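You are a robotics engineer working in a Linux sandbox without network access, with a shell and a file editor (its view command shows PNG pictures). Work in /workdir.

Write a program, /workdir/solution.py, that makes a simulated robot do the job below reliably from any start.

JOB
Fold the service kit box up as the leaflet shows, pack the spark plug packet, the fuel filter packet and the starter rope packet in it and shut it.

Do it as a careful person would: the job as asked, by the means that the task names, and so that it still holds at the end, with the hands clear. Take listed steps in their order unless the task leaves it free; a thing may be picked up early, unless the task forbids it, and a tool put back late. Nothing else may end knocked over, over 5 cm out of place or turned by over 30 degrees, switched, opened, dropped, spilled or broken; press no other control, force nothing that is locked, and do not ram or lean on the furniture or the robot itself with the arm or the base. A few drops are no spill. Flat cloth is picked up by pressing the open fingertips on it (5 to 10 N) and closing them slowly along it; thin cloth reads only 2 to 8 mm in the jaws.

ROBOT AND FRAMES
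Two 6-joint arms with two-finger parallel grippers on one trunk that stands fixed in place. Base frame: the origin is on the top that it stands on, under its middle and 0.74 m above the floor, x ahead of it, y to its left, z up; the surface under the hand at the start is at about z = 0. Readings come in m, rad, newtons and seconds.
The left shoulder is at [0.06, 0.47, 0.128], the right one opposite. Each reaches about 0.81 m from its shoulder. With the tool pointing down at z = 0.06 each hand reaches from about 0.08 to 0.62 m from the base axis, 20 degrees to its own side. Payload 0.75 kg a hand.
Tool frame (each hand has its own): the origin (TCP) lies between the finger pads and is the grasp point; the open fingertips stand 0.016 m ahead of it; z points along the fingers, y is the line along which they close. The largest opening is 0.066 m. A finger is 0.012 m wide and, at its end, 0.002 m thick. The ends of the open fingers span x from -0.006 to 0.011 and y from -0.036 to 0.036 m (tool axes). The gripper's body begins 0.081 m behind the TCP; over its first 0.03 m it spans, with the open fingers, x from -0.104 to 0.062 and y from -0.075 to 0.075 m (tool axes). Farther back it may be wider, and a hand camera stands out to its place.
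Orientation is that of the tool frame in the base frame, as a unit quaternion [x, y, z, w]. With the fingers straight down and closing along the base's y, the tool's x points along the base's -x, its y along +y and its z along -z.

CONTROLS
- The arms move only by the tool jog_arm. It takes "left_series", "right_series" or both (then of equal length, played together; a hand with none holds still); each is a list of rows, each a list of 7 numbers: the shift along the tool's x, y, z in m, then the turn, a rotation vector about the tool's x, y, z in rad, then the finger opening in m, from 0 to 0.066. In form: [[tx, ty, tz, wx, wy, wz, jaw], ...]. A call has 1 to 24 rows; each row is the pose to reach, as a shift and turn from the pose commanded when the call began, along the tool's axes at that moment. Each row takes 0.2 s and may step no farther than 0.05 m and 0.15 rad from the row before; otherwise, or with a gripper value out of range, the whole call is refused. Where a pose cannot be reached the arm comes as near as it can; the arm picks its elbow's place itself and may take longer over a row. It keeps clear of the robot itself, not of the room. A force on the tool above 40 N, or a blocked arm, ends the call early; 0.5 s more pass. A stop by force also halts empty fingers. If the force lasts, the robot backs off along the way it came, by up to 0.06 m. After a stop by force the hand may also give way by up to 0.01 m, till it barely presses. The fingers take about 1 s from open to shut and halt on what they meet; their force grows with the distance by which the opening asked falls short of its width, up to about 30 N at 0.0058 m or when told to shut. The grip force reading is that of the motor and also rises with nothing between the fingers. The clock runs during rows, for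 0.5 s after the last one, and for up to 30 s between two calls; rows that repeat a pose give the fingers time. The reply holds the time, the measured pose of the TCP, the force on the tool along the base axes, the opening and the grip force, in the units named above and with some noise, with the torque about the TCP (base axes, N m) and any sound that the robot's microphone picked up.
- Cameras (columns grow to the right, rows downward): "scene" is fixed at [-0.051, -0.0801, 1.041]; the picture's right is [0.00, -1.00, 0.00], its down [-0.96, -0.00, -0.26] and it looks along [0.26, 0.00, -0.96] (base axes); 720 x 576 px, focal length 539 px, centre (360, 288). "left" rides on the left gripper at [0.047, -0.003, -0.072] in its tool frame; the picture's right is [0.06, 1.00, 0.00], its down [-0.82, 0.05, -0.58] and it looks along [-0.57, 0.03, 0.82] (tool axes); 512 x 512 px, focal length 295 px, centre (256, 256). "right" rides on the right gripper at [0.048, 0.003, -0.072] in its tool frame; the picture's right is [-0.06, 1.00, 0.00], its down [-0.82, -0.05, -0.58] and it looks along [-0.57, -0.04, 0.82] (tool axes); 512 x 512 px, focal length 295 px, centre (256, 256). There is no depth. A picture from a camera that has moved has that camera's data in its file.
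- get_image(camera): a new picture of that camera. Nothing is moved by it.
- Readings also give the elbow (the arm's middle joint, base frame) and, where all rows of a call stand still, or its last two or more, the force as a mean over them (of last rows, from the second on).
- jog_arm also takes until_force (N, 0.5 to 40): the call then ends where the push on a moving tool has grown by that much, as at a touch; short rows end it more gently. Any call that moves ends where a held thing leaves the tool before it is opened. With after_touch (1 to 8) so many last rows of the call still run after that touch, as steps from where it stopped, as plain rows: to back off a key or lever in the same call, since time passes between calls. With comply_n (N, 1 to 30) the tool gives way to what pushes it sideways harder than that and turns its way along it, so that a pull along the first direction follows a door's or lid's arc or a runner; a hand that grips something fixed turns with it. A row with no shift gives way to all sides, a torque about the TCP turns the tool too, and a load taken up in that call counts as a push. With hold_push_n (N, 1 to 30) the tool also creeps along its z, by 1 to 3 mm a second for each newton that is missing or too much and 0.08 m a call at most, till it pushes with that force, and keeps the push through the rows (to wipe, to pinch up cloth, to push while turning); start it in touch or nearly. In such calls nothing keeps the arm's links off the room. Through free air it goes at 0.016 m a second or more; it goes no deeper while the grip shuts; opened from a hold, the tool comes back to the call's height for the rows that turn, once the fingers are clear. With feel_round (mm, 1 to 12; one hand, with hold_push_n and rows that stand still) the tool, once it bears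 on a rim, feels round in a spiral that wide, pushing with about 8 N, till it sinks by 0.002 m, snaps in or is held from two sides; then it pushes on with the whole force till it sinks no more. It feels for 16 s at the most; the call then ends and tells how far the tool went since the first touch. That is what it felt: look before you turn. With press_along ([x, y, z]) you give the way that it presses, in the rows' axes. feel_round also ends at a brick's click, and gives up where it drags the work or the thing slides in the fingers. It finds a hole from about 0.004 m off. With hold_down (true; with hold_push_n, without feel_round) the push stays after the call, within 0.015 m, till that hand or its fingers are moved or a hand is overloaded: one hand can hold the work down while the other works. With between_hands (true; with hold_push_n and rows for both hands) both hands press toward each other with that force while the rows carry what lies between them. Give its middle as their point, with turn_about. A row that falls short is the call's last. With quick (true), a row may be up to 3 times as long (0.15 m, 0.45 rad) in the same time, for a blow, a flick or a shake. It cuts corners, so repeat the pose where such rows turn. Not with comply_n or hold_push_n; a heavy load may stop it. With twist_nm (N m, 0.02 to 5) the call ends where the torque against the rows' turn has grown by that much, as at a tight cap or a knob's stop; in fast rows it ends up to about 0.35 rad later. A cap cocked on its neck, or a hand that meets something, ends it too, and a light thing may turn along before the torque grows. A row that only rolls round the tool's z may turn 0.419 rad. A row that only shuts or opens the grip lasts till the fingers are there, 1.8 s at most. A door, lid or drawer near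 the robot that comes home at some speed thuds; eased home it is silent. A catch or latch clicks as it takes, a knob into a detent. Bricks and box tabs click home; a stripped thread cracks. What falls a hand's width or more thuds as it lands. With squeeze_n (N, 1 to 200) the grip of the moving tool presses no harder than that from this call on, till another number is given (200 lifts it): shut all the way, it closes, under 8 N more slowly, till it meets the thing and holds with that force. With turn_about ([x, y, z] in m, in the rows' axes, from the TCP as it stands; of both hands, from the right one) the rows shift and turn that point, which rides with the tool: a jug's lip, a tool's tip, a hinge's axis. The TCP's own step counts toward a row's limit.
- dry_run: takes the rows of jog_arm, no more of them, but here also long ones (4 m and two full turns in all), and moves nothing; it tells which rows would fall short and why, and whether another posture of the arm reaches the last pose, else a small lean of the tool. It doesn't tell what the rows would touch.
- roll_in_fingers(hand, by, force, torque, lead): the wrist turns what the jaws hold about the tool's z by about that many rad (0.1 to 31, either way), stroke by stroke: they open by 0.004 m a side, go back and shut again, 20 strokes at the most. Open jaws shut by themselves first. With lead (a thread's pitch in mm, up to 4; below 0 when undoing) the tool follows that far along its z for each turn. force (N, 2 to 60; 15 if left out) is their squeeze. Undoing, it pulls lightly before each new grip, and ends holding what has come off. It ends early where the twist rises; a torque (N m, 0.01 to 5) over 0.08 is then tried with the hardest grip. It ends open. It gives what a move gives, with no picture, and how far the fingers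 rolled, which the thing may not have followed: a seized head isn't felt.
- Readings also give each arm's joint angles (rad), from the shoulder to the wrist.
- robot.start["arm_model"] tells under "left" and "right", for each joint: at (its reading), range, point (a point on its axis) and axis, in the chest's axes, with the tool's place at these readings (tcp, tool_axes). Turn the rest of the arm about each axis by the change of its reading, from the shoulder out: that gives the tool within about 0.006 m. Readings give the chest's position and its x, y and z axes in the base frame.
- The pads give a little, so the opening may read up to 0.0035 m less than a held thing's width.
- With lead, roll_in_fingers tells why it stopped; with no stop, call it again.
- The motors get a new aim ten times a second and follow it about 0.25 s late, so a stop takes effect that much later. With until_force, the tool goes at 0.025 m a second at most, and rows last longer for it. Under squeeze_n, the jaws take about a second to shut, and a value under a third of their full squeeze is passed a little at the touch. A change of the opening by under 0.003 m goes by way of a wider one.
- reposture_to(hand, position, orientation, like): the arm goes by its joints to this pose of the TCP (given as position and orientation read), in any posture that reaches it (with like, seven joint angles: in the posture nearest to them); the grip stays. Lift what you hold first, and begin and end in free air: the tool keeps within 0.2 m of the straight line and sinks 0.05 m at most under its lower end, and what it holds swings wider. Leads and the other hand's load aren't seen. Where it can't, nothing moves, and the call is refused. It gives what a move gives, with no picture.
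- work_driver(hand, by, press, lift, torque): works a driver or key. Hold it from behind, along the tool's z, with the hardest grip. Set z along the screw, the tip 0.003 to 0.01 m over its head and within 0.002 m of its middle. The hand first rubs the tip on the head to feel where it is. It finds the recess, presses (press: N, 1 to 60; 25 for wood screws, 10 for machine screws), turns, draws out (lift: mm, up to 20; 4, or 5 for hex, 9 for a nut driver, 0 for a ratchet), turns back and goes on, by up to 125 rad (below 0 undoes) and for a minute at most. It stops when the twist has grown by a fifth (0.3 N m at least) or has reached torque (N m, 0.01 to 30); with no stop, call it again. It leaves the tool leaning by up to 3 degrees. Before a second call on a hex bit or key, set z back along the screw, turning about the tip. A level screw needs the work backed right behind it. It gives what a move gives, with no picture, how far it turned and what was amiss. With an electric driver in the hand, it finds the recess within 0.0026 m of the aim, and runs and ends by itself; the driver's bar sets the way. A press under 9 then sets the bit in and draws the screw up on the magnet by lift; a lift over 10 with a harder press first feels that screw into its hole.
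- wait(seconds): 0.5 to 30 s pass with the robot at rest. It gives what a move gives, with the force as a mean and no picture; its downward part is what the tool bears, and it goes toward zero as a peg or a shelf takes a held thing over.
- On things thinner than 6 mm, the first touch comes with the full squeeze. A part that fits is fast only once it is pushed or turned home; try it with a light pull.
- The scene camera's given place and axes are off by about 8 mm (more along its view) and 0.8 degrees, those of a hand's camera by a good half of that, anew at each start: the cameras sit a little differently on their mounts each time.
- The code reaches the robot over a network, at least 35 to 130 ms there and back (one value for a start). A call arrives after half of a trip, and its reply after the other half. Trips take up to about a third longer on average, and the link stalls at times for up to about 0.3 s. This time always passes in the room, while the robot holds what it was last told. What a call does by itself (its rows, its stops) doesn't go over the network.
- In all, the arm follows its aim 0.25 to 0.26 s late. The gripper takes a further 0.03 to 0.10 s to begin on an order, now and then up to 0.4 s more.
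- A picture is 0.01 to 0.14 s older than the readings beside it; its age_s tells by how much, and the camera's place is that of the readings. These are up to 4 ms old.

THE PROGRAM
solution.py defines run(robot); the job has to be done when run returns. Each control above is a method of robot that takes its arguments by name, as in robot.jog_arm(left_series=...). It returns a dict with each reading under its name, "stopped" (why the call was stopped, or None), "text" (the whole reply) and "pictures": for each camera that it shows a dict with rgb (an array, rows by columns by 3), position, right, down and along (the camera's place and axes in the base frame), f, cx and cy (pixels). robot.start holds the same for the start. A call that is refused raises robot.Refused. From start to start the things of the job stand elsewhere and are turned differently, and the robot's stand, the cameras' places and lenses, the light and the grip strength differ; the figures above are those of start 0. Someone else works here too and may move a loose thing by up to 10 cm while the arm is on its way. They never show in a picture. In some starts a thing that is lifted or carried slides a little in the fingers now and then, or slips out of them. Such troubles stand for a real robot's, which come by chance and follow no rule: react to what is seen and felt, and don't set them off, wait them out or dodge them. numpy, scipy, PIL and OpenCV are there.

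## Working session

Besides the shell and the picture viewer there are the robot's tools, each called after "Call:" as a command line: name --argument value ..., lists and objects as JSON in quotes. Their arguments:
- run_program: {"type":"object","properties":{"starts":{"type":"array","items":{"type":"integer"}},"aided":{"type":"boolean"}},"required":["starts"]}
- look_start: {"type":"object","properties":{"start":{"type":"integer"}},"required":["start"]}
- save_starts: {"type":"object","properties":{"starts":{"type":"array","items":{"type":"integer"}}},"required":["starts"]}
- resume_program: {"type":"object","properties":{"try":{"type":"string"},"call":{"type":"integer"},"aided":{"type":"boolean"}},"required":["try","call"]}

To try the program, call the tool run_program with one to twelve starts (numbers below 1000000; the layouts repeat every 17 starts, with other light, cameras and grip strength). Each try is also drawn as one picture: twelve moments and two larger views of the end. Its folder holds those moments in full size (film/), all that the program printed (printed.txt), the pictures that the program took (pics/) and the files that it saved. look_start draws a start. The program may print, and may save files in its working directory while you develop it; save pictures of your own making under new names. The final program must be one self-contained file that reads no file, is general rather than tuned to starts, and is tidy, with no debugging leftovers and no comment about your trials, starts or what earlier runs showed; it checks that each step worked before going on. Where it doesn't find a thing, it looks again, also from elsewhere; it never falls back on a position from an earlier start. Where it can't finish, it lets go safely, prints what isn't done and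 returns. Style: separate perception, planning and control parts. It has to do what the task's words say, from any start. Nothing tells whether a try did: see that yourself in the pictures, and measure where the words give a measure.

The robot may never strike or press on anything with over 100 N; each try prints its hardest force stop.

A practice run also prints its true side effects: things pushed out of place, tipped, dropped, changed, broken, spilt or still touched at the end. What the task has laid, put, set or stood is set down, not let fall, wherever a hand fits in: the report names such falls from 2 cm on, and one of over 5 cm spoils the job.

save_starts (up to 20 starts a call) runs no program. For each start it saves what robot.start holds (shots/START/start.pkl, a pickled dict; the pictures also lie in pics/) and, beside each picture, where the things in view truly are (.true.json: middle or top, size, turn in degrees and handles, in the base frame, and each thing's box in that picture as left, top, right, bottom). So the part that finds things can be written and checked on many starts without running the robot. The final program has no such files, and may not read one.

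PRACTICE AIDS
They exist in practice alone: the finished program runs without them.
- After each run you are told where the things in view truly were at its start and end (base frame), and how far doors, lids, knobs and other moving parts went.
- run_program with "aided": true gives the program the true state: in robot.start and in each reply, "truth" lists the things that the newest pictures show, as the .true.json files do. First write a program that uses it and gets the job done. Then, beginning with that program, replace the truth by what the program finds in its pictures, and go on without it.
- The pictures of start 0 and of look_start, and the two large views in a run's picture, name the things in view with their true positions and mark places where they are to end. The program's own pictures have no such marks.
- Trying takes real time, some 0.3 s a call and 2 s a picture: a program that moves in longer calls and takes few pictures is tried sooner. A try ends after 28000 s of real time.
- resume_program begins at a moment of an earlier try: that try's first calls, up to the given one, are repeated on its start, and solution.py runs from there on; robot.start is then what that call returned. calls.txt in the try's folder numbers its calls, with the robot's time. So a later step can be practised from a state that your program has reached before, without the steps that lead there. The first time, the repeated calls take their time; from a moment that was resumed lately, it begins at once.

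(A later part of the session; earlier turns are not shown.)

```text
truly, at the start (base frame, m): service kit box middle [0.091, -0.297, 0.002], turned 163.0 degrees; spark plug packet middle [0.122, 0.102, 0.01], turned 8.0 degrees; service kit box inside top [0.091, -0.298, 0.003], turned 163.0 degrees; fuel filter packet middle [0.202, -0.107, 0.01], turned -129.0 degrees; starter rope packet middle [0.477, -0.012, 0.009], turned -110.0 degrees; box leaflet middle [0.389, -0.295, 0.133], turned -101.0 degrees; service kit box left side middle [0.206, -0.331, 0.002], turned to 0.0 degrees (shut 90.0, open 0.0); service kit box left back ear middle [0.182, -0.412, 0.002], turned to 0.0 degrees (shut 90.0, open 0.0); service kit box inner wall middle [0.131, -0.164, 0.002], turned to -0.0 degrees (shut 90.0, open 0.0); service kit box left front ear middle [0.231, -0.247, 0.002], turned to -0.0 degrees (shut 90.0, open 0.0); service kit box left lid wing middle [0.148, -0.489, 0.002], turned to 0.0 degrees (shut 90.0, open 0.0); service kit box wall top middle [0.123, -0.189, 0.002], turned to -0.0 degrees (shut 90.0, open 0.0); service kit box front wall middle [0.116, -0.215, 0.002], turned to -0.0 degrees (shut 90.0, open 0.0); service kit box back wall middle [0.067, -0.378, 0.002], turned to -0.0 degrees (shut 90.0, open 0.0); service kit box lid middle [0.044, -0.455, 0.002], turned to -0.0 degrees (shut 90.0, open 0.0); service kit box right front ear middle [0.001, -0.179, 0.002], turned to -0.0 degrees (shut 90.0, open 0.0)
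truly, at the end (base frame, m): service kit box middle [0.177, -0.078, 0.002], turned -161.0 degrees; spark plug packet middle [0.233, -0.056, 0.013], turned -69.0 degrees; service kit box inside top [0.178, -0.079, 0.003], turned -161.0 degrees; fuel filter packet middle [0.132, -0.098, 0.013], turned 108.0 degrees; starter rope packet middle [0.186, -0.08, 0.012], turned 110.0 degrees; box leaflet middle [0.389, -0.296, 0.133], turned -100.0 degrees; service kit box lid middle [0.209, -0.169, 0.089], turned to 49.9 degrees (shut 90.0, open 0.0); service kit box lid flap middle [0.203, -0.151, 0.153], turned to 64.8 degrees (shut 90.0, open 0.0); service kit box right lid wing middle [0.116, -0.183, 0.091], turned to 87.3 degrees (shut 90.0, open 0.0); service kit box left lid wing middle [0.291, -0.121, 0.091], turned to 87.3 degrees (shut 90.0, open 0.0); service kit box back wall middle [0.203, -0.153, 0.017], turned to 40.9 degrees (shut 90.0, open 0.0); service kit box right back ear middle [0.131, -0.158, 0.025], turned to 85.4 degrees (shut 90.0, open 0.0); service kit box left back ear middle [0.263, -0.11, 0.025], turned to 87.0 degrees (shut 90.0, open 0.0); service kit box right side middle [0.086, -0.11, 0.025], turned to 89.4 degrees (shut 90.0, open 0.0)
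truly, parts that move: service kit box left side turns from 90 (shut) to 0 (open) degrees: 0 at the start, 0 to 150.2 on the way, 89.4 at the end; service kit box left back ear turns from 90 (shut) to 0 (open) degrees: 0 at the start, -42.8 to 158.9 on the way, 87 at the end; service kit box inner wall turns from 90 (shut) to 0 (open) degrees: -0 at the start, -0.5 to 118 on the way, 88 at the end; service kit box left front ear turns from 90 (shut) to 0 (open) degrees: -0 at the start, -42.8 to 156 on the way, 89.6 at the end; service kit box left lid wing turns from 90 (shut) to 0 (open) degrees: 0 at the start, 0 to 172 on the way, 87.3 at the end; service kit box wall top turns from 90 (shut) to 0 (open) degrees: -0 at the start, -0.7 to 91.5 on the way, 91.1 at the end; service kit box front wall turns from 90 (shut) to 0 (open) degrees: -0 at the start, -4.3 to 91.3 on the way, 89.4 at the end; service kit box back wall turns from 90 (shut) to 0 (open) degrees: -0 at the start, -0.3 to 90.5 on the way, 40.9 at the end
Not done: shutting the box.

start 227: the program ran to its end; ended at 2610 s after 1077 calls; force stops 1, the hardest at 40 N; side effects: none; picture: runs/098_start227/film.png
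truly, at the start (base frame, m): service kit box middle [0.194, -0.173, 0.002], turned 145.0 degrees; spark plug packet middle [0.295, 0.129, 0.01], turned -70.0 degrees; service kit box inside top [0.193, -0.174, 0.003], turned 145.0 degrees; fuel filter packet middle [0.094, 0.074, 0.01], turned -139.0 degrees; starter rope packet middle [0.344, 0.038, 0.009], turned -102.0 degrees; service kit box left front ear middle [0.342, -0.171, 0.002], turned to -0.0 degrees (shut 90.0, open 0.0); service kit box left side middle [0.292, -0.242, 0.002], turned to 0.0 degrees (shut 90.0, open 0.0); box leaflet middle [0.571, -0.112, 0.133], turned -82.0 degrees; service kit box inner wall middle [0.274, -0.06, 0.002], turned to -0.0 degrees (shut 90.0, open 0.0); service kit box front wall middle [0.243, -0.103, 0.002], turned to -0.0 degrees (shut 90.0, open 0.0); service kit box wall top middle [0.259, -0.081, 0.002], turned to -0.0 degrees (shut 90.0, open 0.0); service kit box left back ear middle [0.243, -0.311, 0.002], turned to 0.0 degrees (shut 90.0, open 0.0); service kit box right front ear middle [0.146, -0.032, 0.002], turned to -0.0 degrees (shut 90.0, open 0.0); service kit box back wall middle [0.145, -0.242, 0.002], turned to -0.0 degrees (shut 90.0, open 0.0); service kit box left lid wing middle [0.186, -0.373, 0.002], turned to 0.0 degrees (shut 90.0, open 0.0); service kit box right side middle [0.096, -0.103, 0.002], turned to 0.0 degrees (shut 90.0, open 0.0)
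truly, at the end (base frame, m): service kit box middle [0.139, -0.178, 0.002], turned -119.0 degrees; spark plug packet middle [0.162, -0.123, 0.013], turned 154.0 degrees; service kit box inside top [0.14, -0.179, 0.003], turned -119.0 degrees; fuel filter packet middle [0.114, -0.224, 0.013], turned 150.0 degrees; starter rope packet middle [0.141, -0.172, 0.012], turned 152.0 degrees; service kit box right lid wing middle [0.164, -0.298, 0.093], turned to 89.7 degrees (shut 90.0, open 0.0); service kit box lid flap middle [0.208, -0.217, 0.146], turned to 91.3 degrees (shut 90.0, open 0.0); service kit box lid middle [0.224, -0.226, 0.09], turned to 46.2 degrees (shut 90.0, open 0.0); service kit box right back ear middle [0.157, -0.268, 0.024], turned to 87.9 degrees (shut 90.0, open 0.0); service kit box back wall middle [0.208, -0.217, 0.018], turned to 42.6 degrees (shut 90.0, open 0.0); service kit box right side middle [0.092, -0.262, 0.025], turned to 91.6 degrees (shut 90.0, open 0.0); service kit box left lid wing middle [0.254, -0.137, 0.093], turned to 89.7 degrees (shut 90.0, open 0.0); service kit box left back ear middle [0.225, -0.147, 0.025], turned to 87.1 degrees (shut 90.0, open 0.0); service kit box wall top middle [0.088, -0.15, 0.048], turned to 94.1 degrees (shut 90.0, open 0.0); service kit box inner wall middle [0.091, -0.152, 0.025], turned to 85.0 degrees (shut 90.0, open 0.0); service kit box front wall middle [0.085, -0.148, 0.025], turned to 89.4 degrees (shut 90.0, open 0.0)
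truly, parts that move: service kit box left front ear turns from 90 (shut) to 0 (open) degrees: -0 at the start, -50.2 to 160.7 on the way, 89.6 at the end; service kit box left side turns from 90 (shut) to 0 (open) degrees: 0 at the start, 0 to 153.9 on the way, 90.7 at the end; service kit box inner wall turns from 90 (shut) to 0 (open) degrees: -0 at the start, -0.5 to 110 on the way, 85 at the end; service kit box front wall turns from 90 (shut) to 0 (open) degrees: -0 at the start, -4 to 90.6 on the way, 89.4 at the end; service kit box wall top turns from 90 (shut) to 0 (open) degrees: -0 at the start, -0.4 to 97.6 on the way, 94.1 at the end; service kit box left back ear turns from 90 (shut) to 0 (open) degrees: 0 at the start, -50.1 to 161 on the way, 87.1 at the end; service kit box right front ear turns from 90 (shut) to 0 (open) degrees: -0 at the start, -57.5 to 158.4 on the way, 90 at the end; service kit box back wall turns from 90 (shut) to 0 (open) degrees: -0 at the start, -0.4 to 90.5 on the way, 42.6 at the end
Not done: shutting the box.

start 228: the program ran to its end; ended at 1701 s after 727 calls; force stops 4, the hardest at 59 N; side effects: none; picture: runs/098_start228/film.png
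truly, at the start (base frame, m): service kit box middle [0.177, -0.262, 0.002], turned 119.0 degrees; spark plug packet middle [0.287, 0.095, 0.01], turned -1.0 degrees; service kit box inside top [0.176, -0.263, 0.003], turned 119.0 degrees; fuel filter packet middle [0.123, -0.02, 0.01], turned 100.0 degrees; starter rope packet middle [0.474, 0.135, 0.009], turned 76.0 degrees; box leaflet middle [0.46, -0.183, 0.133], turned -86.0 degrees; service kit box left front ear middle [0.312, -0.324, 0.002], turned to -0.0 degrees (shut 90.0, open 0.0); service kit box wall top middle [0.275, -0.207, 0.002], turned to -0.0 degrees (shut 90.0, open 0.0); service kit box inner wall middle [0.298, -0.194, 0.002], turned to -0.0 degrees (shut 90.0, open 0.0); service kit box left side middle [0.236, -0.367, 0.002], turned to 0.0 degrees (shut 90.0, open 0.0); service kit box front wall middle [0.252, -0.22, 0.002], turned to -0.0 degrees (shut 90.0, open 0.0); yellow spray tip middle [0.22, 0.43, 0.008], turned -95.0 degrees; service kit box left back ear middle [0.162, -0.408, 0.002], turned to 0.0 degrees (shut 90.0, open 0.0); service kit box back wall middle [0.103, -0.303, 0.002], turned to -0.0 degrees (shut 90.0, open 0.0); service kit box right front ear middle [0.195, -0.114, 0.002], turned to -0.0 degrees (shut 90.0, open 0.0); service kit box right side middle [0.118, -0.157, 0.002], turned to 0.0 degrees (shut 90.0, open 0.0)
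truly, at the end (base frame, m): service kit box inside top [0.167, 0.126, 0.003], turned -21.0 degrees; yellow spray tip middle [0.22, 0.43, 0.008], turned -95.0 degrees; red spray tip middle [0.18, 0.35, 0.008], turned -83.0 degrees; service kit box back wall middle [0.188, 0.182, 0.025], turned to 89.9 degrees (shut 90.0, open 0.0); service kit box right back ear middle [0.253, 0.154, 0.025], turned to 89.6 degrees (shut 90.0, open 0.0); box leaflet middle [0.46, -0.183, 0.133], turned -86.0 degrees; service kit box lid middle [0.168, 0.129, 0.047], turned to 91.3 degrees (shut 90.0, open 0.0); service kit box left lid wing middle [0.081, 0.159, 0.03], turned to 89.0 degrees (shut 90.0, open 0.0); service kit box left side middle [0.076, 0.158, 0.025], turned to 89.3 degrees (shut 90.0, open 0.0); service kit box right lid wing middle [0.254, 0.094, 0.03], turned to 89.0 degrees (shut 90.0, open 0.0); service kit box right side middle [0.257, 0.09, 0.025], turned to 89.3 degrees (shut 90.0, open 0.0); service kit box wall top middle [0.146, 0.069, 0.049], turned to 90.5 degrees (shut 90.0, open 0.0); service kit box lid flap middle [0.148, 0.076, 0.027], turned to 88.8 degrees (shut 90.0, open 0.0); service kit box inner wall middle [0.147, 0.073, 0.025], turned to 88.7 degrees (shut 90.0, open 0.0)
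truly, parts that move: service kit box left front ear turns from 90 (shut) to 0 (open) degrees: -0 at the start, -76.6 to 160.6 on the way, 89.6 at the end; service kit box wall top turns from 90 (shut) to 0 (open) degrees: -0 at the start, -0.5 to 110.2 on the way, 90.5 at the end; service kit box inner wall turns from 90 (shut) to 0 (open) degrees: -0 at the start, -0.6 to 109.4 on the way, 88.7 at the end; service kit box left side turns from 90 (shut) to 0 (open) degrees: 0 at the start, 0 to 160.9 on the way, 89.3 at the end; service kit box front wall turns from 90 (shut) to 0 (open) degrees: -0 at the start, -2.1 to 90.6 on the way, 89.4 at the end; service kit box left back ear turns from 90 (shut) to 0 (open) degrees: 0 at the start, -76.5 to 159.7 on the way, 89.6 at the end; service kit box back wall turns from 90 (shut) to 0 (open) degrees: -0 at the start, -1.5 to 90.5 on the way, 89.9 at the end; service kit box right front ear turns from 90 (shut) to 0 (open) degrees: -0 at the start, -46.5 to 157.6 on the way, 89.6 at the end
The box is folded, packed and shut.

start 229: the program ran to its end; ended at 2333 s after 966 calls; force stops 0; side effects: none; picture: runs/098_start229/film.png
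truly, at the start (base frame, m): service kit box middle [0.163, -0.199, 0.002], turned 169.0 degrees; spark plug packet middle [0.101, 0.035, 0.01], turned -152.0 degrees; service kit box inside top [0.162, -0.2, 0.003], turned 169.0 degrees; fuel filter packet middle [0.387, -0.049, 0.01], turned 133.0 degrees; starter rope packet middle [0.254, 0.125, 0.009], turned 109.0 degrees; service kit box inner wall middle [0.19, -0.063, 0.002], turned to -0.0 degrees (shut 90.0, open 0.0); service kit box left front ear middle [0.298, -0.137, 0.002], turned to -0.0 degrees (shut 90.0, open 0.0); service kit box wall top middle [0.185, -0.089, 0.002], turned to -0.0 degrees (shut 90.0, open 0.0); service kit box front wall middle [0.179, -0.115, 0.002], turned to -0.0 degrees (shut 90.0, open 0.0); service kit box left side middle [0.281, -0.222, 0.002], turned to 0.0 degrees (shut 90.0, open 0.0); service kit box left back ear middle [0.264, -0.305, 0.002], turned to 0.0 degrees (shut 90.0, open 0.0); service kit box right front ear middle [0.062, -0.089, 0.002], turned to -0.0 degrees (shut 90.0, open 0.0); service kit box left lid wing middle [0.237, -0.385, 0.002], turned to 0.0 degrees (shut 90.0, open 0.0); box leaflet middle [0.567, -0.152, 0.133], turned -97.0 degrees; service kit box back wall middle [0.146, -0.282, 0.002], turned to -0.0 degrees (shut 90.0, open 0.0); service kit box right side middle [0.045, -0.175, 0.002], turned to 0.0 degrees (shut 90.0, open 0.0)
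truly, at the end (base frame, m): service kit box middle [0.345, 0.092, 0.002], turned -50.0 degrees; spark plug packet middle [0.317, 0.129, 0.013], turned 27.0 degrees; service kit box inside top [0.347, 0.093, 0.003], turned -50.0 degrees; fuel filter packet middle [0.376, 0.052, 0.013], turned 38.0 degrees; starter rope packet middle [0.347, 0.084, 0.012], turned 39.0 degrees; yellow spray tip middle [0.22, 0.38, 0.008], turned -95.0 degrees; red spray tip middle [0.18, 0.3, 0.008], turned -83.0 degrees; service kit box left lid wing middle [0.341, 0.209, 0.094], turned to 88.8 degrees (shut 90.0, open 0.0); service kit box left back ear middle [0.346, 0.184, 0.025], turned to 88.1 degrees (shut 90.0, open 0.0); service kit box left side middle [0.284, 0.166, 0.025], turned to 90.8 degrees (shut 90.0, open 0.0); service kit box lid flap middle [0.395, 0.134, 0.15], turned to 81.6 degrees (shut 90.0, open 0.0); service kit box lid middle [0.414, 0.149, 0.093], turned to 47.0 degrees (shut 90.0, open 0.0); service kit box back wall middle [0.405, 0.142, 0.019], turned to 47.7 degrees (shut 90.0, open 0.0)
truly, parts that move: service kit box inner wall turns from 90 (shut) to 0 (open) degrees: -0 at the start, -0.6 to 109.2 on the way, 84.9 at the end; service kit box left front ear turns from 90 (shut) to 0 (open) degrees: -0 at the start, -51.1 to 161.4 on the way, 89.6 at the end; service kit box wall top turns from 90 (shut) to 0 (open) degrees: -0 at the start, -0.5 to 104.8 on the way, 94.3 at the end; service kit box front wall turns from 90 (shut) to 0 (open) degrees: -0 at the start, -3.2 to 90.6 on the way, 89.4 at the end; service kit box left side turns from 90 (shut) to 0 (open) degrees: 0 at the start, 0 to 154.1 on the way, 90.8 at the end; service kit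 box left back ear turns from 90 (shut) to 0 (open) degrees: 0 at the start, -51 to 157.9 on the way, 88.1 at the end; service kit box right front ear turns from 90 (shut) to 0 (open) degrees: -0 at the start, -67.1 to 158.7 on the way, 89.6 at the end; service kit box left lid wing turns from 90 (shut) to 0 (open) degrees: 0 at the start, 0 to 172 on the way, 88.8 at the end
Not done: shutting the box.

start 230: the program ran to its end; ended at 2405 s after 1014 calls; force stops 10, the hardest at 45 N; side effects: none; picture: runs/098_start230/film.png
truly, at the start (base frame, m): service kit box middle [0.093, -0.232, 0.002], turned 149.0 degrees; spark plug packet middle [0.226, -0.032, 0.01], turned -26.0 degrees; service kit box inside top [0.092, -0.234, 0.003], turned 149.0 degrees; fuel filter packet middle [0.254, 0.076, 0.01], turned 162.0 degrees; starter rope packet middle [0.165, 0.15, 0.009], turned 39.0 degrees; box leaflet middle [0.382, -0.323, 0.133], turned -84.0 degrees; service kit box left side middle [0.196, -0.294, 0.002], turned to 0.0 degrees (shut 90.0, open 0.0); service kit box left back ear middle [0.152, -0.367, 0.002], turned to 0.0 degrees (shut 90.0, open 0.0); service kit box left front ear middle [0.241, -0.22, 0.002], turned to -0.0 degrees (shut 90.0, open 0.0); service kit box back wall middle [0.049, -0.305, 0.002], turned to -0.0 degrees (shut 90.0, open 0.0); service kit box front wall middle [0.137, -0.159, 0.002], turned to -0.0 degrees (shut 90.0, open 0.0); service kit box wall top middle [0.151, -0.136, 0.002], turned to -0.0 degrees (shut 90.0, open 0.0); service kit box inner wall middle [0.165, -0.114, 0.002], turned to -0.0 degrees (shut 90.0, open 0.0); service kit box lid middle [0.007, -0.374, 0.002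], turned to -0.0 degrees (shut 90.0, open 0.0); red spray tip middle [0.08, 0.35, 0.008], turned -83.0 degrees; service kit box lid flap middle [-0.032, -0.438, 0.002], turned to 0.0 degrees (shut 90.0, open 0.0)
truly, at the end (base frame, m): service kit box middle [0.063, -0.14, 0.002], turned -139.0 degrees; spark plug packet middle [0.111, -0.107, 0.013], turned -49.0 degrees; service kit box inside top [0.064, -0.142, 0.003], turned -139.0 degrees; fuel filter packet middle [0.033, -0.178, 0.013], turned 132.0 degrees; starter rope packet middle [0.074, -0.142, 0.012], turned 132.0 degrees; box leaflet middle [0.421, -0.333, 0.133], turned -94.0 degrees; red spray tip middle [0.08, 0.35, 0.008], turned -83.0 degrees; service kit box lid flap middle [0.113, -0.196, 0.161], turned to 43.9 degrees (shut 90.0, open 0.0); service kit box lid middle [0.124, -0.209, 0.092], turned to 46.8 degrees (shut 90.0, open 0.0); service kit box right lid wing middle [0.043, -0.257, 0.094], turned to 88.0 degrees (shut 90.0, open 0.0); service kit box back wall middle [0.115, -0.199, 0.019], turned to 46.0 degrees (shut 90.0, open 0.0); service kit box right back ear middle [0.05, -0.231, 0.025], turned to 87.1 degrees (shut 90.0, open 0.0); service kit box left lid wing middle [0.181, -0.135, 0.094], turned to 90.0 degrees (shut 90.0, open 0.0); service kit box left back ear middle [0.154, -0.139, 0.024], turned to 88.1 degrees (shut 90.0, open 0.0); service kit box right side middle [-0.009, -0.204, 0.025], turned to 90.5 degrees (shut 90.0, open 0.0); service kit box left side middle [0.135, -0.077, 0.025], turned to 91.5 degrees (shut 90.0, open 0.0)
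truly, parts that move: service kit box left side turns from 90 (shut) to 0 (open) degrees: 0 at the start, 0 to 161.2 on the way, 91.5 at the end; service kit box left back ear turns from 90 (shut) to 0 (open) degrees: 0 at the start, -77.4 to 161.2 on the way, 88.1 at the end; service kit box left front ear turns from 90 (shut) to 0 (open) degrees: -0 at the start, -77.4 to 162.7 on the way, 89.6 at the end; service kit box back wall turns from 90 (shut) to 0 (open) degrees: -0 at the start, -3.2 to 90.5 on the way, 46 at the end; service kit box front wall turns from 90 (shut) to 0 (open) degrees: -0 at the start, -1.5 to 90.6 on the way, 89.4 at the end; service kit box wall top turns from 90 (shut) to 0 (open) degrees: -0 at the start, -0.3 to 98.1 on the way, 93.5 at the end; service kit box inner wall turns from 90 (shut) to 0 (open) degrees: -0 at the start, -0 to 109.6 on the way, 85.7 at the end; service kit box lid turns from 90 (shut) to 0 (open) degrees: -0 at the start, -0.1 to 91.9 on the way, 46.8 at the end
Not done: shutting the box.

start 231: the program ran to its end; ended at 1603 s after 679 calls; force stops 2, the hardest at 40 N; side effects: none; picture: runs/098_start231/film.png
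truly, at the start (base frame, m): service kit box middle [0.18, -0.239, 0.002], turned -102.0 degrees; spark plug packet middle [0.24, -0.025, 0.01], turned -101.0 degrees; service kit box inside top [0.181, -0.239, 0.003], turned -102.0 degrees; fuel filter packet middle [0.519, 0.091, 0.01], turned 172.0 degrees; starter rope packet middle [0.243, 0.172, 0.009], turned 89.0 degrees; service kit box left back ear middle [0.287, -0.139, 0.002], turned to 0.0 degrees (shut 90.0, open 0.0); service kit box left lid wing middle [0.367, -0.167, 0.002], turned to 0.0 degrees (shut 90.0, open 0.0); service kit box back wall middle [0.263, -0.256, 0.002], turned to -0.0 degrees (shut 90.0, open 0.0); service kit box lid middle [0.341, -0.273, 0.002], turned to -0.0 degrees (shut 90.0, open 0.0); service kit box left side middle [0.205, -0.121, 0.002], turned to 0.0 degrees (shut 90.0, open 0.0); service kit box lid flap middle [0.415, -0.289, 0.002], turned to 0.0 degrees (shut 90.0, open 0.0); box leaflet middle [0.566, -0.27, 0.133], turned -84.0 degrees; service kit box left front ear middle [0.119, -0.103, 0.002], turned to -0.0 degrees (shut 90.0, open 0.0); service kit box right lid wing middle [0.321, -0.38, 0.002], turned to 0.0 degrees (shut 90.0, open 0.0); service kit box right back ear middle [0.238, -0.374, 0.002], turned to 0.0 degrees (shut 90.0, open 0.0); service kit box front wall middle [0.096, -0.221, 0.002], turned to -0.0 degrees (shut 90.0, open 0.0)
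truly, at the end (base frame, m): service kit box middle [0.211, 0.079, 0.002], turned -38.0 degrees; service kit box inside top [0.212, 0.081, 0.003], turned -38.0 degrees; yellow spray tip middle [0.22, 0.43, 0.008], turned -95.0 degrees; red spray tip middle [0.18, 0.35, 0.008], turned -83.0 degrees; box leaflet middle [0.566, -0.27, 0.133], turned -84.0 degrees; service kit box left lid wing middle [0.14, 0.139, 0.032], turned to 88.4 degrees (shut 90.0, open 0.0); service kit box back wall middle [0.249, 0.129, 0.025], turned to 87.2 degrees (shut 90.0, open 0.0); service kit box left side middle [0.134, 0.138, 0.025], turned to 90.1 degrees (shut 90.0, open 0.0); service kit box lid middle [0.215, 0.085, 0.049], turned to 92.1 degrees (shut 90.0, open 0.0)
truly, parts that move: service kit box left back ear turns from 90 (shut) to 0 (open) degrees: 0 at the start, -46.8 to 161.7 on the way, 89.4 at the end; service kit box left lid wing turns from 90 (shut) to 0 (open) degrees: 0 at the start, 0 to 172 on the way, 88.4 at the end; service kit box back wall turns from 90 (shut) to 0 (open) degrees: -0 at the start, -1.9 to 90.6 on the way, 87.2 at the end; service kit box lid turns from 90 (shut) to 0 (open) degrees: -0 at the start, -0.2 to 92.1 on the way, 92.1 at the end; service kit box left side turns from 90 (shut) to 0 (open) degrees: 0 at the start, 0 to 151.4 on the way, 90.1 at the end; service kit box lid flap turns from 90 (shut) to 0 (open) degrees: 0 at the start, -12.4 to 111.5 on the way, 87.4 at the end; service kit box left front ear turns from 90 (shut) to 0 (open) degrees: -0 at the start, -46.9 to 157.7 on the way, 90 at the end; service kit box right lid wing turns from 90 (shut) to 0 (open) degrees: 0 at the start, 0 to 172 on the way, 87.7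 at the end
The box is folded, packed and shut.

start 232: the program ran to its end; ended at 1850 s after 763 calls; force stops 4, the hardest at 49 N; side effects: none; picture: runs/098_start232/film.png
truly, at the start (base frame, m): service kit box middle [0.154, -0.198, 0.002], turned 169.0 degrees; spark plug packet middle [0.301, 0.15, 0.01], turned 110.0 degrees; service kit box inside top [0.154, -0.2, 0.003], turned 169.0 degrees; fuel filter packet middle [0.154, 0.126, 0.01], turned -169.0 degrees; starter rope packet middle [0.546, 0.304, 0.009], turned -134.0 degrees; service kit box left front ear middle [0.289, -0.135, 0.002], turned to -0.0 degrees (shut 90.0, open 0.0); box leaflet middle [0.476, -0.261, 0.133], turned -90.0 degrees; service kit box left side middle [0.272, -0.221, 0.002], turned to 0.0 degrees (shut 90.0, open 0.0); service kit box front wall middle [0.17, -0.115, 0.002], turned to -0.0 degrees (shut 90.0, open 0.0); service kit box wall top middle [0.175, -0.088, 0.002], turned to -0.0 degrees (shut 90.0, open 0.0); service kit box inner wall middle [0.18, -0.062, 0.002], turned to -0.0 degrees (shut 90.0, open 0.0); service kit box left back ear middle [0.256, -0.304, 0.002], turned to 0.0 degrees (shut 90.0, open 0.0); service kit box back wall middle [0.138, -0.282, 0.002], turned to -0.0 degrees (shut 90.0, open 0.0); service kit box left lid wing middle [0.23, -0.384, 0.002], turned to 0.0 degrees (shut 90.0, open 0.0); service kit box right front ear middle [0.053, -0.09, 0.002], turned to -0.0 degrees (shut 90.0, open 0.0); yellow spray tip middle [0.22, 0.43, 0.008], turned -95.0 degrees
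truly, at the end (base frame, m): service kit box inside top [0.195, 0.033, 0.003], turned 93.0 degrees; yellow spray tip middle [0.22, 0.43, 0.008], turned -95.0 degrees; red spray tip middle [0.18, 0.35, 0.008], turned -83.0 degrees; box leaflet middle [0.476, -0.261, 0.133], turned -90.0 degrees; service kit box right side middle [0.192, 0.129, 0.025], turned to 91.5 degrees (shut 90.0, open 0.0)
truly, parts that move: service kit box left front ear turns from 90 (shut) to 0 (open) degrees: -0 at the start, -60.2 to 161.2 on the way, 89.6 at the end; service kit box left side turns from 90 (shut) to 0 (open) degrees: 0 at the start, 0 to 156.6 on the way, 89.5 at the end; service kit box front wall turns from 90 (shut) to 0 (open) degrees: -0 at the start, -3.6 to 91 on the way, 89.4 at the end; service kit box wall top turns from 90 (shut) to 0 (open) degrees: -0 at the start, -0.5 to 105.4 on the way, 91.3 at the end; service kit box inner wall turns from 90 (shut) to 0 (open) degrees: -0 at the start, -0.6 to 109.9 on the way, 87.9 at the end; service kit box left back ear turns from 90 (shut) to 0 (open) degrees: 0 at the start, -60.2 to 154.6 on the way, 89.4 at the end; service kit box back wall turns from 90 (shut) to 0 (open) degrees: -0 at the start, -1.2 to 90.5 on the way, 87.4 at the end; service kit box left lid wing turns from 90 (shut) to 0 (open) degrees: 0 at the start, 0 to 172 on the way, 88.7 at the end
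The box is folded, packed and shut.

start 233: the program ran to its end; ended at 1531 s after 633 calls; force stops 1, the hardest at 40 N; side effects: none; picture: runs/098_start233/film.png
truly, at the start (base frame, m): service kit box middle [0.151, -0.179, 0.002], turned 129.0 degrees; spark plug packet middle [0.284, 0.093, 0.01], turned -88.0 degrees; service kit box inside top [0.149, -0.18, 0.003], turned 129.0 degrees; fuel filter packet middle [0.452, -0.081, 0.01], turned -112.0 degrees; starter rope packet middle [0.418, 0.088, 0.009], turned -57.0 degrees; box leaflet middle [0.477, -0.385, 0.133], turned -96.0 degrees; service kit box inner wall middle [0.259, -0.092, 0.002], turned to -0.0 degrees (shut 90.0, open 0.0); service kit box left front ear middle [0.294, -0.218, 0.002], turned to -0.0 degrees (shut 90.0, open 0.0); service kit box wall top middle [0.238, -0.109, 0.002], turned to -0.0 degrees (shut 90.0, open 0.0); service kit box left side middle [0.226, -0.273, 0.002], turned to 0.0 degrees (shut 90.0, open 0.0); service kit box front wall middle [0.217, -0.126, 0.002], turned to -0.0 degrees (shut 90.0, open 0.0); service kit box right front ear middle [0.143, -0.031, 0.002], turned to -0.0 degrees (shut 90.0, open 0.0); service kit box left back ear middle [0.16, -0.326, 0.002], turned to 0.0 degrees (shut 90.0, open 0.0); red spray tip middle [0.18, 0.3, 0.008], turned -83.0 degrees; service kit box right side middle [0.075, -0.086, 0.002], turned to 0.0 degrees (shut 90.0, open 0.0); service kit box back wall middle [0.084, -0.233, 0.002], turned to -0.0 degrees (shut 90.0, open 0.0)
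truly, at the end (base frame, m): service kit box inside top [0.233, -0.082, 0.003], turned 93.0 degrees; yellow spray tip middle [0.22, 0.38, 0.008], turned -95.0 degrees; box leaflet middle [0.477, -0.385, 0.133], turned -96.0 degrees; red spray tip middle [0.18, 0.3, 0.008], turned -83.0 degrees; service kit box left side middle [0.239, -0.178, 0.025], turned to 90.8 degrees (shut 90.0, open 0.0); service kit box lid middle [0.227, -0.082, 0.047], turned to 94.4 degrees (shut 90.0, open 0.0); service kit box wall top middle [0.293, -0.079, 0.048], turned to 93.1 degrees (shut 90.0, open 0.0); service kit box lid flap middle [0.284, -0.08, 0.026], turned to 85.2 degrees (shut 90.0, open 0.0); service kit box back wall middle [0.172, -0.085, 0.025], turned to 87.4 degrees (shut 90.0, open 0.0); service kit box inner wall middle [0.289, -0.079, 0.025], turned to 86.1 degrees (shut 90.0, open 0.0); service kit box front wall middle [0.296, -0.079, 0.025], turned to 89.4 degrees (shut 90.0, open 0.0)
truly, parts that move: service kit box inner wall turns from 90 (shut) to 0 (open) degrees: -0 at the start, -0 to 109.9 on the way, 86.1 at the end; service kit box left front ear turns from 90 (shut) to 0 (open) degrees: -0 at the start, -75.7 to 159.6 on the way, 90.2 at the end; service kit box wall top turns from 90 (shut) to 0 (open) degrees: -0 at the start, -0 to 97.5 on the way, 93.1 at the end; service kit box left side turns from 90 (shut) to 0 (open) degrees: 0 at the start, 0 to 160.2 on the way, 90.8 at the end; service kit box front wall turns from 90 (shut) to 0 (open) degrees: -0 at the start, -0 to 90.6 on the way, 89.4 at the end; service kit box right front ear turns from 90 (shut) to 0 (open) degrees: -0 at the start, -58.9 to 162.6 on the way, 89.6 at the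 end; service kit box left back ear turns from 90 (shut) to 0 (open) degrees: 0 at the start, -71.4 to 162.4 on the way, 88.4 at the end; service kit box right side turns from 90 (shut) to 0 (open) degrees: 0 at the start, 0 to 154.5 on the way, 89.7 at the end
The box is folded, packed and shut.

start 234: the program ran to its end; ended at 1752 s after 739 calls; force stops 2, the hardest at 40 N; side effects: none; picture: runs/098_start234/film.png
truly, at the start (base frame, m): service kit box middle [0.22, -0.274, 0.002], turned -177.0 degrees; spark plug packet middle [0.389, -0.121, 0.01], turned -19.0 degrees; service kit box inside top [0.22, -0.276, 0.003], turned -177.0 degrees; fuel filter packet middle [0.002, -0.114, 0.01], turned -22.0 degrees; starter rope packet middle [0.63, -0.016, 0.009], turned 2.0 degrees; service kit box back wall middle [0.225, -0.359, 0.002], turned to -0.0 degrees (shut 90.0, open 0.0); service kit box left back ear middle [0.345, -0.352, 0.002], turned to 0.0 degrees (shut 90.0, open 0.0); service kit box inner wall middle [0.212, -0.136, 0.002], turned to -0.0 degrees (shut 90.0, open 0.0); service kit box lid middle [0.229, -0.439, 0.002], turned to -0.0 degrees (shut 90.0, open 0.0); service kit box left lid wing middle [0.339, -0.436, 0.002], turned to 0.0 degrees (shut 90.0, open 0.0); service kit box wall top middle [0.214, -0.162, 0.002], turned to -0.0 degrees (shut 90.0, open 0.0); service kit box left front ear middle [0.335, -0.18, 0.002], turned to -0.0 degrees (shut 90.0, open 0.0); service kit box left side middle [0.34, -0.267, 0.002], turned to 0.0 degrees (shut 90.0, open 0.0); service kit box lid flap middle [0.234, -0.515, 0.002], turned to 0.0 degrees (shut 90.0, open 0.0); service kit box front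 wall middle [0.215, -0.189, 0.002], turned to -0.0 degrees (shut 90.0, open 0.0); box leaflet middle [0.506, -0.476, 0.133], turned -78.0 degrees
truly, at the end (base frame, m): service kit box inside top [0.22, -0.09, 0.003], turned -157.0 degrees; yellow spray tip middle [0.22, 0.28, 0.008], turned -95.0 degrees; box leaflet middle [0.506, -0.476, 0.133], turned -78.0 degrees; red spray tip middle [0.18, 0.2, 0.008], turned -83.0 degrees; service kit box back wall middle [0.244, -0.146, 0.025], turned to 87.3 degrees (shut 90.0, open 0.0); service kit box right lid wing middle [0.136, -0.129, 0.031], turned to 87.8 degrees (shut 90.0, open 0.0); service kit box right side middle [0.131, -0.127, 0.025], turned to 90.0 degrees (shut 90.0, open 0.0); service kit box lid middle [0.223, -0.095, 0.048], turned to 92.8 degrees (shut 90.0, open 0.0)
truly, parts that move: service kit box back wall turns from 90 (shut) to 0 (open) degrees: -0 at the start, -3.3 to 90.6 on the way, 87.3 at the end; service kit box left back ear turns from 90 (shut) to 0 (open) degrees: 0 at the start, -53.9 to 154.6 on the way, 89.4 at the end; service kit box inner wall turns from 90 (shut) to 0 (open) degrees: -0 at the start, -0 to 109.8 on the way, 88.1 at the end; service kit box lid turns from 90 (shut) to 0 (open) degrees: -0 at the start, -0.3 to 92.8 on the way, 92.8 at the end; service kit box left lid wing turns from 90 (shut) to 0 (open) degrees: 0 at the start, 0 to 172 on the way, 88.1 at the end; service kit box wall top turns from 90 (shut) to 0 (open) degrees: -0 at the start, -0.1 to 97.7 on the way, 91.1 at the end; service kit box left front ear turns from 90 (shut) to 0 (open) degrees: -0 at the start, -54 to 162 on the way, 89.6 at the end; service kit box left side turns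 from 90 (shut) to 0 (open) degrees: 0 at the start, -0.1 to 154.9 on the way, 90.4 at the end
The box is folded, packed and shut.
```

```bash
cd /workdir; python dev/sm.py 098 2>&1 | sed -E 's/.*(SABOTAGE)/\1/' | cut -c1-1200; cat runs/098_start217/say.txt | tail -32 | cut -c1-200
```

```text
SABOTAGE> {[565] right hand out of reach, approached as far as the arm can row 6 (row 6: the arm would meet the robot's b} {[567] right hand out of reach, approached as far as the arm can row 2 (row 2: the arm would meet the robot's b} shut@560l/5:BW52,lid51,flap28 bend@594l:flap44 fold@606l/9:BW40(34),lid42(50) {!the lid has not come over.} {[636] right hand out of reach, approached as far as the arm can row 6 (row 6: the arm would meet the robot's b} {.} shut@630l/5:BW45,lid53,flap43 SLIDE@650 d {!the lid has not come over.} shut@666l/8:WT92,BW44,lid55(51),flap41(45) SLIDE@689 d {!the flap has come down on the front wall.} shut@704l/7:BW43,lid52,flap73 SLIDE@731 d bend@750l:BW41(34),lid24(31),flap64 shut@768l/4:BW45,lid47,flap77(81) bend@791l:flap63 shut@809l:BW46,lid47,flap77(81) bend@834l:flap62 SLIDE@844 d shut@867r/4:BW46,lid50,flap78 bend@891r:flap60(63) SLIDE@901 d <918 look failed right> fold@920r/8:BW31(46),lid39(47) <942 look failed right> fold@944r/7:BW40(45),lid38(46) <965 look failed right> fold@967r/9:BW52(44),lid38(45) {!the pictures do not show how the back wall stands.} fold@967r/9:BW47(44) {Giving up, as lid has been tried too often.} {Not done: shutting the box.
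SABOTAGE> shut@532r:BW48,lid49,flap12 bend@555r:flap44 fold@567r/8:BW53(~46),lid38(47) shut@595r:BW47,lid51,flap76(80) bend@620l:flap62 SLIDE@631 d shut@648l/7:BW85,lid90(80),flap90(93) pres@672l/5:BW85(87),lid95,flap85 {The box is folded, packed and shut.}
098_start217 t1258 c140:  s Cst Cfu s Csp SLIDE@86 d lift@142l:LS8 fold@152l:LS85 lift@172r:RS17 fold@182r:RS84 pinc@202r:RBE83 pinc@224r:RFE84 pinc@243l:LBE84 pinc@264l:LFE85 lift@283l:FW8,WT36(9),IW24(0) roll@302l:FW19(6),WT49(84),IW30(1) <315 look failed left> roll@317l:FW16(6),WT41(89),IW45(1) <341 look failed right> roll@343r/5:FW32(8),WT93(88),IW92(1),LBE83(70) SLIDE@361 d <379 look failed right> <386 look failed left> roll@388l:FW19(6),WT32(89),IW49(1),LBE83(70) <405 look failed left> roll@407l:FW11(5),WT87,IW-3(1),LBE81(70) <425 look failed right> roll@432l/4:FW13(5),WT39(90),IW49(1),LBE80(70) SLIDE@448 d {!row 4 (right hand): 40 N.} roll@489r:FW20(6),WT73(91),IW4(1),LBE75(70) <510 look failed right> {Giving up, as inner wall has been tried too often.} {Not done: folding the box up, packing the starter rope packet, packing the fuel filter packet, packing the spa}
SABOTAGE> shut@637l/6:BW50,lid53,flap27 bend@673l:flap44 fold@685l/9:BW51(~44),lid40(51) {!the pictures do not show how the back wall stands.} fold@685l/8:BW51(44),lid41(51) {!the lid has not come over.} shut@734l/7:BW48,lid50,flap45 {!the lid has not come over.} shut@764l/5:BW46,lid52,flap43 SLIDE@780 d {!the lid has not come over.} shut@813r/4:WT90,BW46,lid52,flap54(46) {!row 9 (right hand): 40 N.} shut@834r/12:BW42,lid56(51),flap76(80) {!the pictures do not show how the back wall stands.} shut@834r/9:BW43,lid50,flap78 bend@894r:flap60,LW87(85) SLIDE@904 d fold@921r/8:BW48(~43),lid43(50) {!row 20 (right ha ...... p77 bend@982r:flap61 SLIDE@992 d {!row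 24 (right hand): 42 N.} shut@1009r/8:BW34,lid51,flap63 fold@1040r/7:BW43 SLIDE@1059 d {Giving up, as lid has been tried too often.} {Not done: shutting the box.}
SABOTAGE> shut@515l/7:BW49,lid48,flap5 bend@545l:flap44 fold@557l/8:BW55(~47),lid36(47) shut@587r/9:BW46,lid51,flap81 bend@628l:flap63 fold@641l/7:BW53(~46),lid43(52) {!the lid has not come over.} shut@668l/11:BW46,lid51,flap82 {!the pictures do not show how the back wall stands.} shut@668l:BW45,lid52,flap80 bend@711r:flap64 SLIDE@721 d fold@746r/10:BW50(~39),lid37(49),flap64(79) {!the lid has not come over.} shut@778r/7:BW44(46),lid53(50),flap74(79) SLIDE@799 d bend@824r:flap61 fold@838r/5:BW53(~46),lid39(49) <862 look failed right> {!the flap has come down on the front wall.} shut@864r/5:BW46,lid49,flap85 bend@893r:flap65 fold@907r:BW48(42),lid40(49) {!the flap has come down on the front wall.} shut@926r/8:BW41,lid50,flap73 SLIDE@955 d bend@979r:flap65 fold@992r/8:BW51(~45),lid38(48) {!the flap has come down on the front wall.} shut@1022r/10:BW42,lid48,flap88(91) SLIDE@1056 d {Giving up, as flap has been tried too often.} {Not done: shutting the box.}
SABOTAGE> {!row 6 (left hand): 59 N.} shut@670l/7:WT79(90),IW101(89),BW50,lid37,flap47 SLIDE@694 d shut@711l/4:WT84(90),IW97(89),BW89,lid92,flap89 {The box is folded, packed and shut.}
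SABOTAGE> shut@532r/4:BW58(50),lid41(51),flap9(-2) bend@558r:flap44 fold@571r:BW43(~38),lid42(50) {!the flap has come down on the front wall.} <615 found carton e[ 6. -3. -1.]> shut@589r/8:WT86(93),IW94(86),BW45,lid46,flap79(86) bend@630l:flap65 fold@650r/6:IW89(86),BW34(36),lid33(47),flap66(84) <676 look failed left> {!the flap has come down on the front wall.} shut@678l/8:BW42,lid48,flap72(75) bend@716r:flap65 SLIDE@726 d fold@758l/8:BW52(~45),lid38(47) shut@788l/7:BW44(46),lid53(50),flap81(87) SLIDE@811 d bend@827l:flap67 bend@838l:flap65 shut@857l/4:BW46,lid49,flap81 bend@886l:flap64 shut@906l/10:BW86,lid78,flap93 {!the flap has come down on the front wall.} shut@936l:BW47,lid48,flap80 {Giving up, as flap has been tried too often.} {Not done: shutting the box.}
SABOTAGE> shut@714l:BW48,lid48,flap11 bend@738l:flap44 fold@751l/9:BW40(~37) {.} shut@783l/7:BW42,lid45,flap46 {.} shut@815l/7:BW41,lid47,flap47(44) SLIDE@835 d fold@857l/7:IW89(86),BW47 {.} shut@884l/4:BW45,lid49,flap42 SLIDE@898 d {!the lid has not come over.} shut@917r/4:BW45,lid48,flap43 {!the lid has not come over.} shut@940r/4:BW45,lid48,flap43 SLIDE@955 d {!row 18 (right hand): 41 N.} shut@981r/7:WT95,BW45,lid49,flap43 {Giving up, as lid has been tried too often.} {Not done: shutting the box.}
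SABOTAGE> shut@586l/8:BW46,lid43,flap17(9) bend@618l:flap44 fold@637l/8:BW56(~48),lid37(48) shut@659l/5:BW87,lid92,flap84(87) {The box is folded, packed and shut.}
SABOTAGE> shut@648r/4:WT80(90),IW98(89),BW45(50),lid50(46),flap17 bend@671l:WT81(90),IW98(89),flap48(45) fold@690r/7:WT83(91),IW97(88),BW44 {[713] left hand out of reach, approached as far as the arm can row 1 (row 1: joint 6 at its end (1 is at the s} {!an arm could not follow its path.} {[715] left hand out of reach, approached as far as the arm can row 1 (row 1: joint 6 at its end (1 is at the s} {!an arm could not follow its path.} SLIDE@715 d shut@741l/4:WT83(91),IW96(88),BW86,lid95,flap85 {The box is folded, packed and shut.}
SABOTAGE> shut@532r/7:WT94,BW49,lid48 SLIDE@554 d bend@572r:flap40(45) fold@586r/8:BW55(~48),lid39(48) <614 look failed right> shut@616r/4:BW84(87),lid97(94),flap82(85) {The box is folded, packed and shut.}
SABOTAGE> shut@590r:BW48,lid51(48),flap5 bend@614r:flap42 SLIDE@625 d fold@642r/9:BW53(46),lid37(48) {!the pictures do not show how the back wall stands.} fold@642r/10:BW52(46),lid39(48) {!the pictures do not show how the back wall stands.} fold@642r/10:BW51(~44),lid41(47) shut@718r/5:BW87,lid93,flap87 {The box is folded, packed and shut.}
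180 t422 c52 LIFT RS @172 r 0.85/0.00 (2) -> RS17 e[5. 7. 1.]
191 t451 c54 FOLD RS @182 r 0.94/0.10 (2) -> RS84 RFE-35 RBE-35 e[4. 8. 1.]
212 t505 c59 PINCH RBE @202 r 1.00/0.00 (2) -> RBE83 e[4. 7. 1.]
234 t564 c63 PINCH RFE @224 r 0.94/0.00 (2) -> RFE84 e[4. 7. 1.]
253 t611 c66 PINCH LBE @243 l 0.90/0.10 (2) -> LBE84 e[4. 7. 1.]
274 t666 c69 PINCH LFE @264 l 0.64/0.10 (2) -> LFE85 e[4. 7. 1.]
292 t710 c71 LIFT FW @283 l 0.94/0.00 (2) -> FW8 WT36(9) IW24(0) e[5. 8. 1.]
313 t766 c74 ROLL IW @302 l 0.32/0.12 (2) -> FW19(6) WT49(84) IW30(1) LFE86(70) e[2. 7. 2.]
315 t771 c75    look failed left
330 t808 c80 ROLL IW @317 l 0.30/0.12 (3) -> FW16(6) WT41(89) IW45(1) LFE89(75) e[4. 7. 2.]
341 t841 c81    look failed right
360 t889 c89 ROLL IW @343 r 0.26/0.01 (5) -> FW32(8) WT93(88) IW92(1) LBE83(70) RFE90(84) e[5. 6. 1.]
361 t893 c96 SLIDE [ 287.  -10. -101.] -> [220.  20. 170.]
368 t919 c97    drag l pinch [ 252.    5. -147.]
375 t932 c98    drag l pinch [220.  20. 170.]
379 t941 c99    look failed right
386 t951 c100    look failed left
402 t990 c106 ROLL IW @388 l 0.69/0.27 (3) -> FW19(6) WT32(89) IW49(1) LBE83(70) e[4. 6. 1.]
405 t1003 c106    look failed left
420 t1040 c112 ROLL IW @407 l 0.48/0.27 (3) -> FW11(5) WT87 IW-3(1) LBE81(70) e[5. 6. 1.]
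425 t1057 c113    look failed right
447 t1108 c121 ROLL IW @432 l 0.29/0.12 (4) -> FW13(5) WT39(90) IW49(1) LFE89(68) LBE80(70) RFE85 e[4. 5. 1.]
448 t1112 c128 SLIDE [219.   9. 167.] -> [ 200. -100.  -40.]
456 t1140 c129    drag l pinch [ 225.   -8. -148.]
463 t1153 c130    drag l pinch [ 222.  -37. -109.]
471 t1171 c131    drag l pinch [220. -71. -63.]
479 t1189 c132    drag r pinch [ 202. -100.  -40.]
Trying again, as the arm stopped in row 4 (right hand): the force on the tool passed its limit at 40 N.
501 t1236 c139 ROLL IW @489 r 0.48/0.12 (3) -> FW20(6) WT73(91) IW4(1) LFE88(68) LBE75(70) e[6. 5. 1.]
510 t1258 c140    look failed right
Giving up, as inner wall has been tried too often.
Not done: folding the box up, packing the starter rope packet, packing the fuel filter packet, packing the spark plug packet, shutting the box.
```

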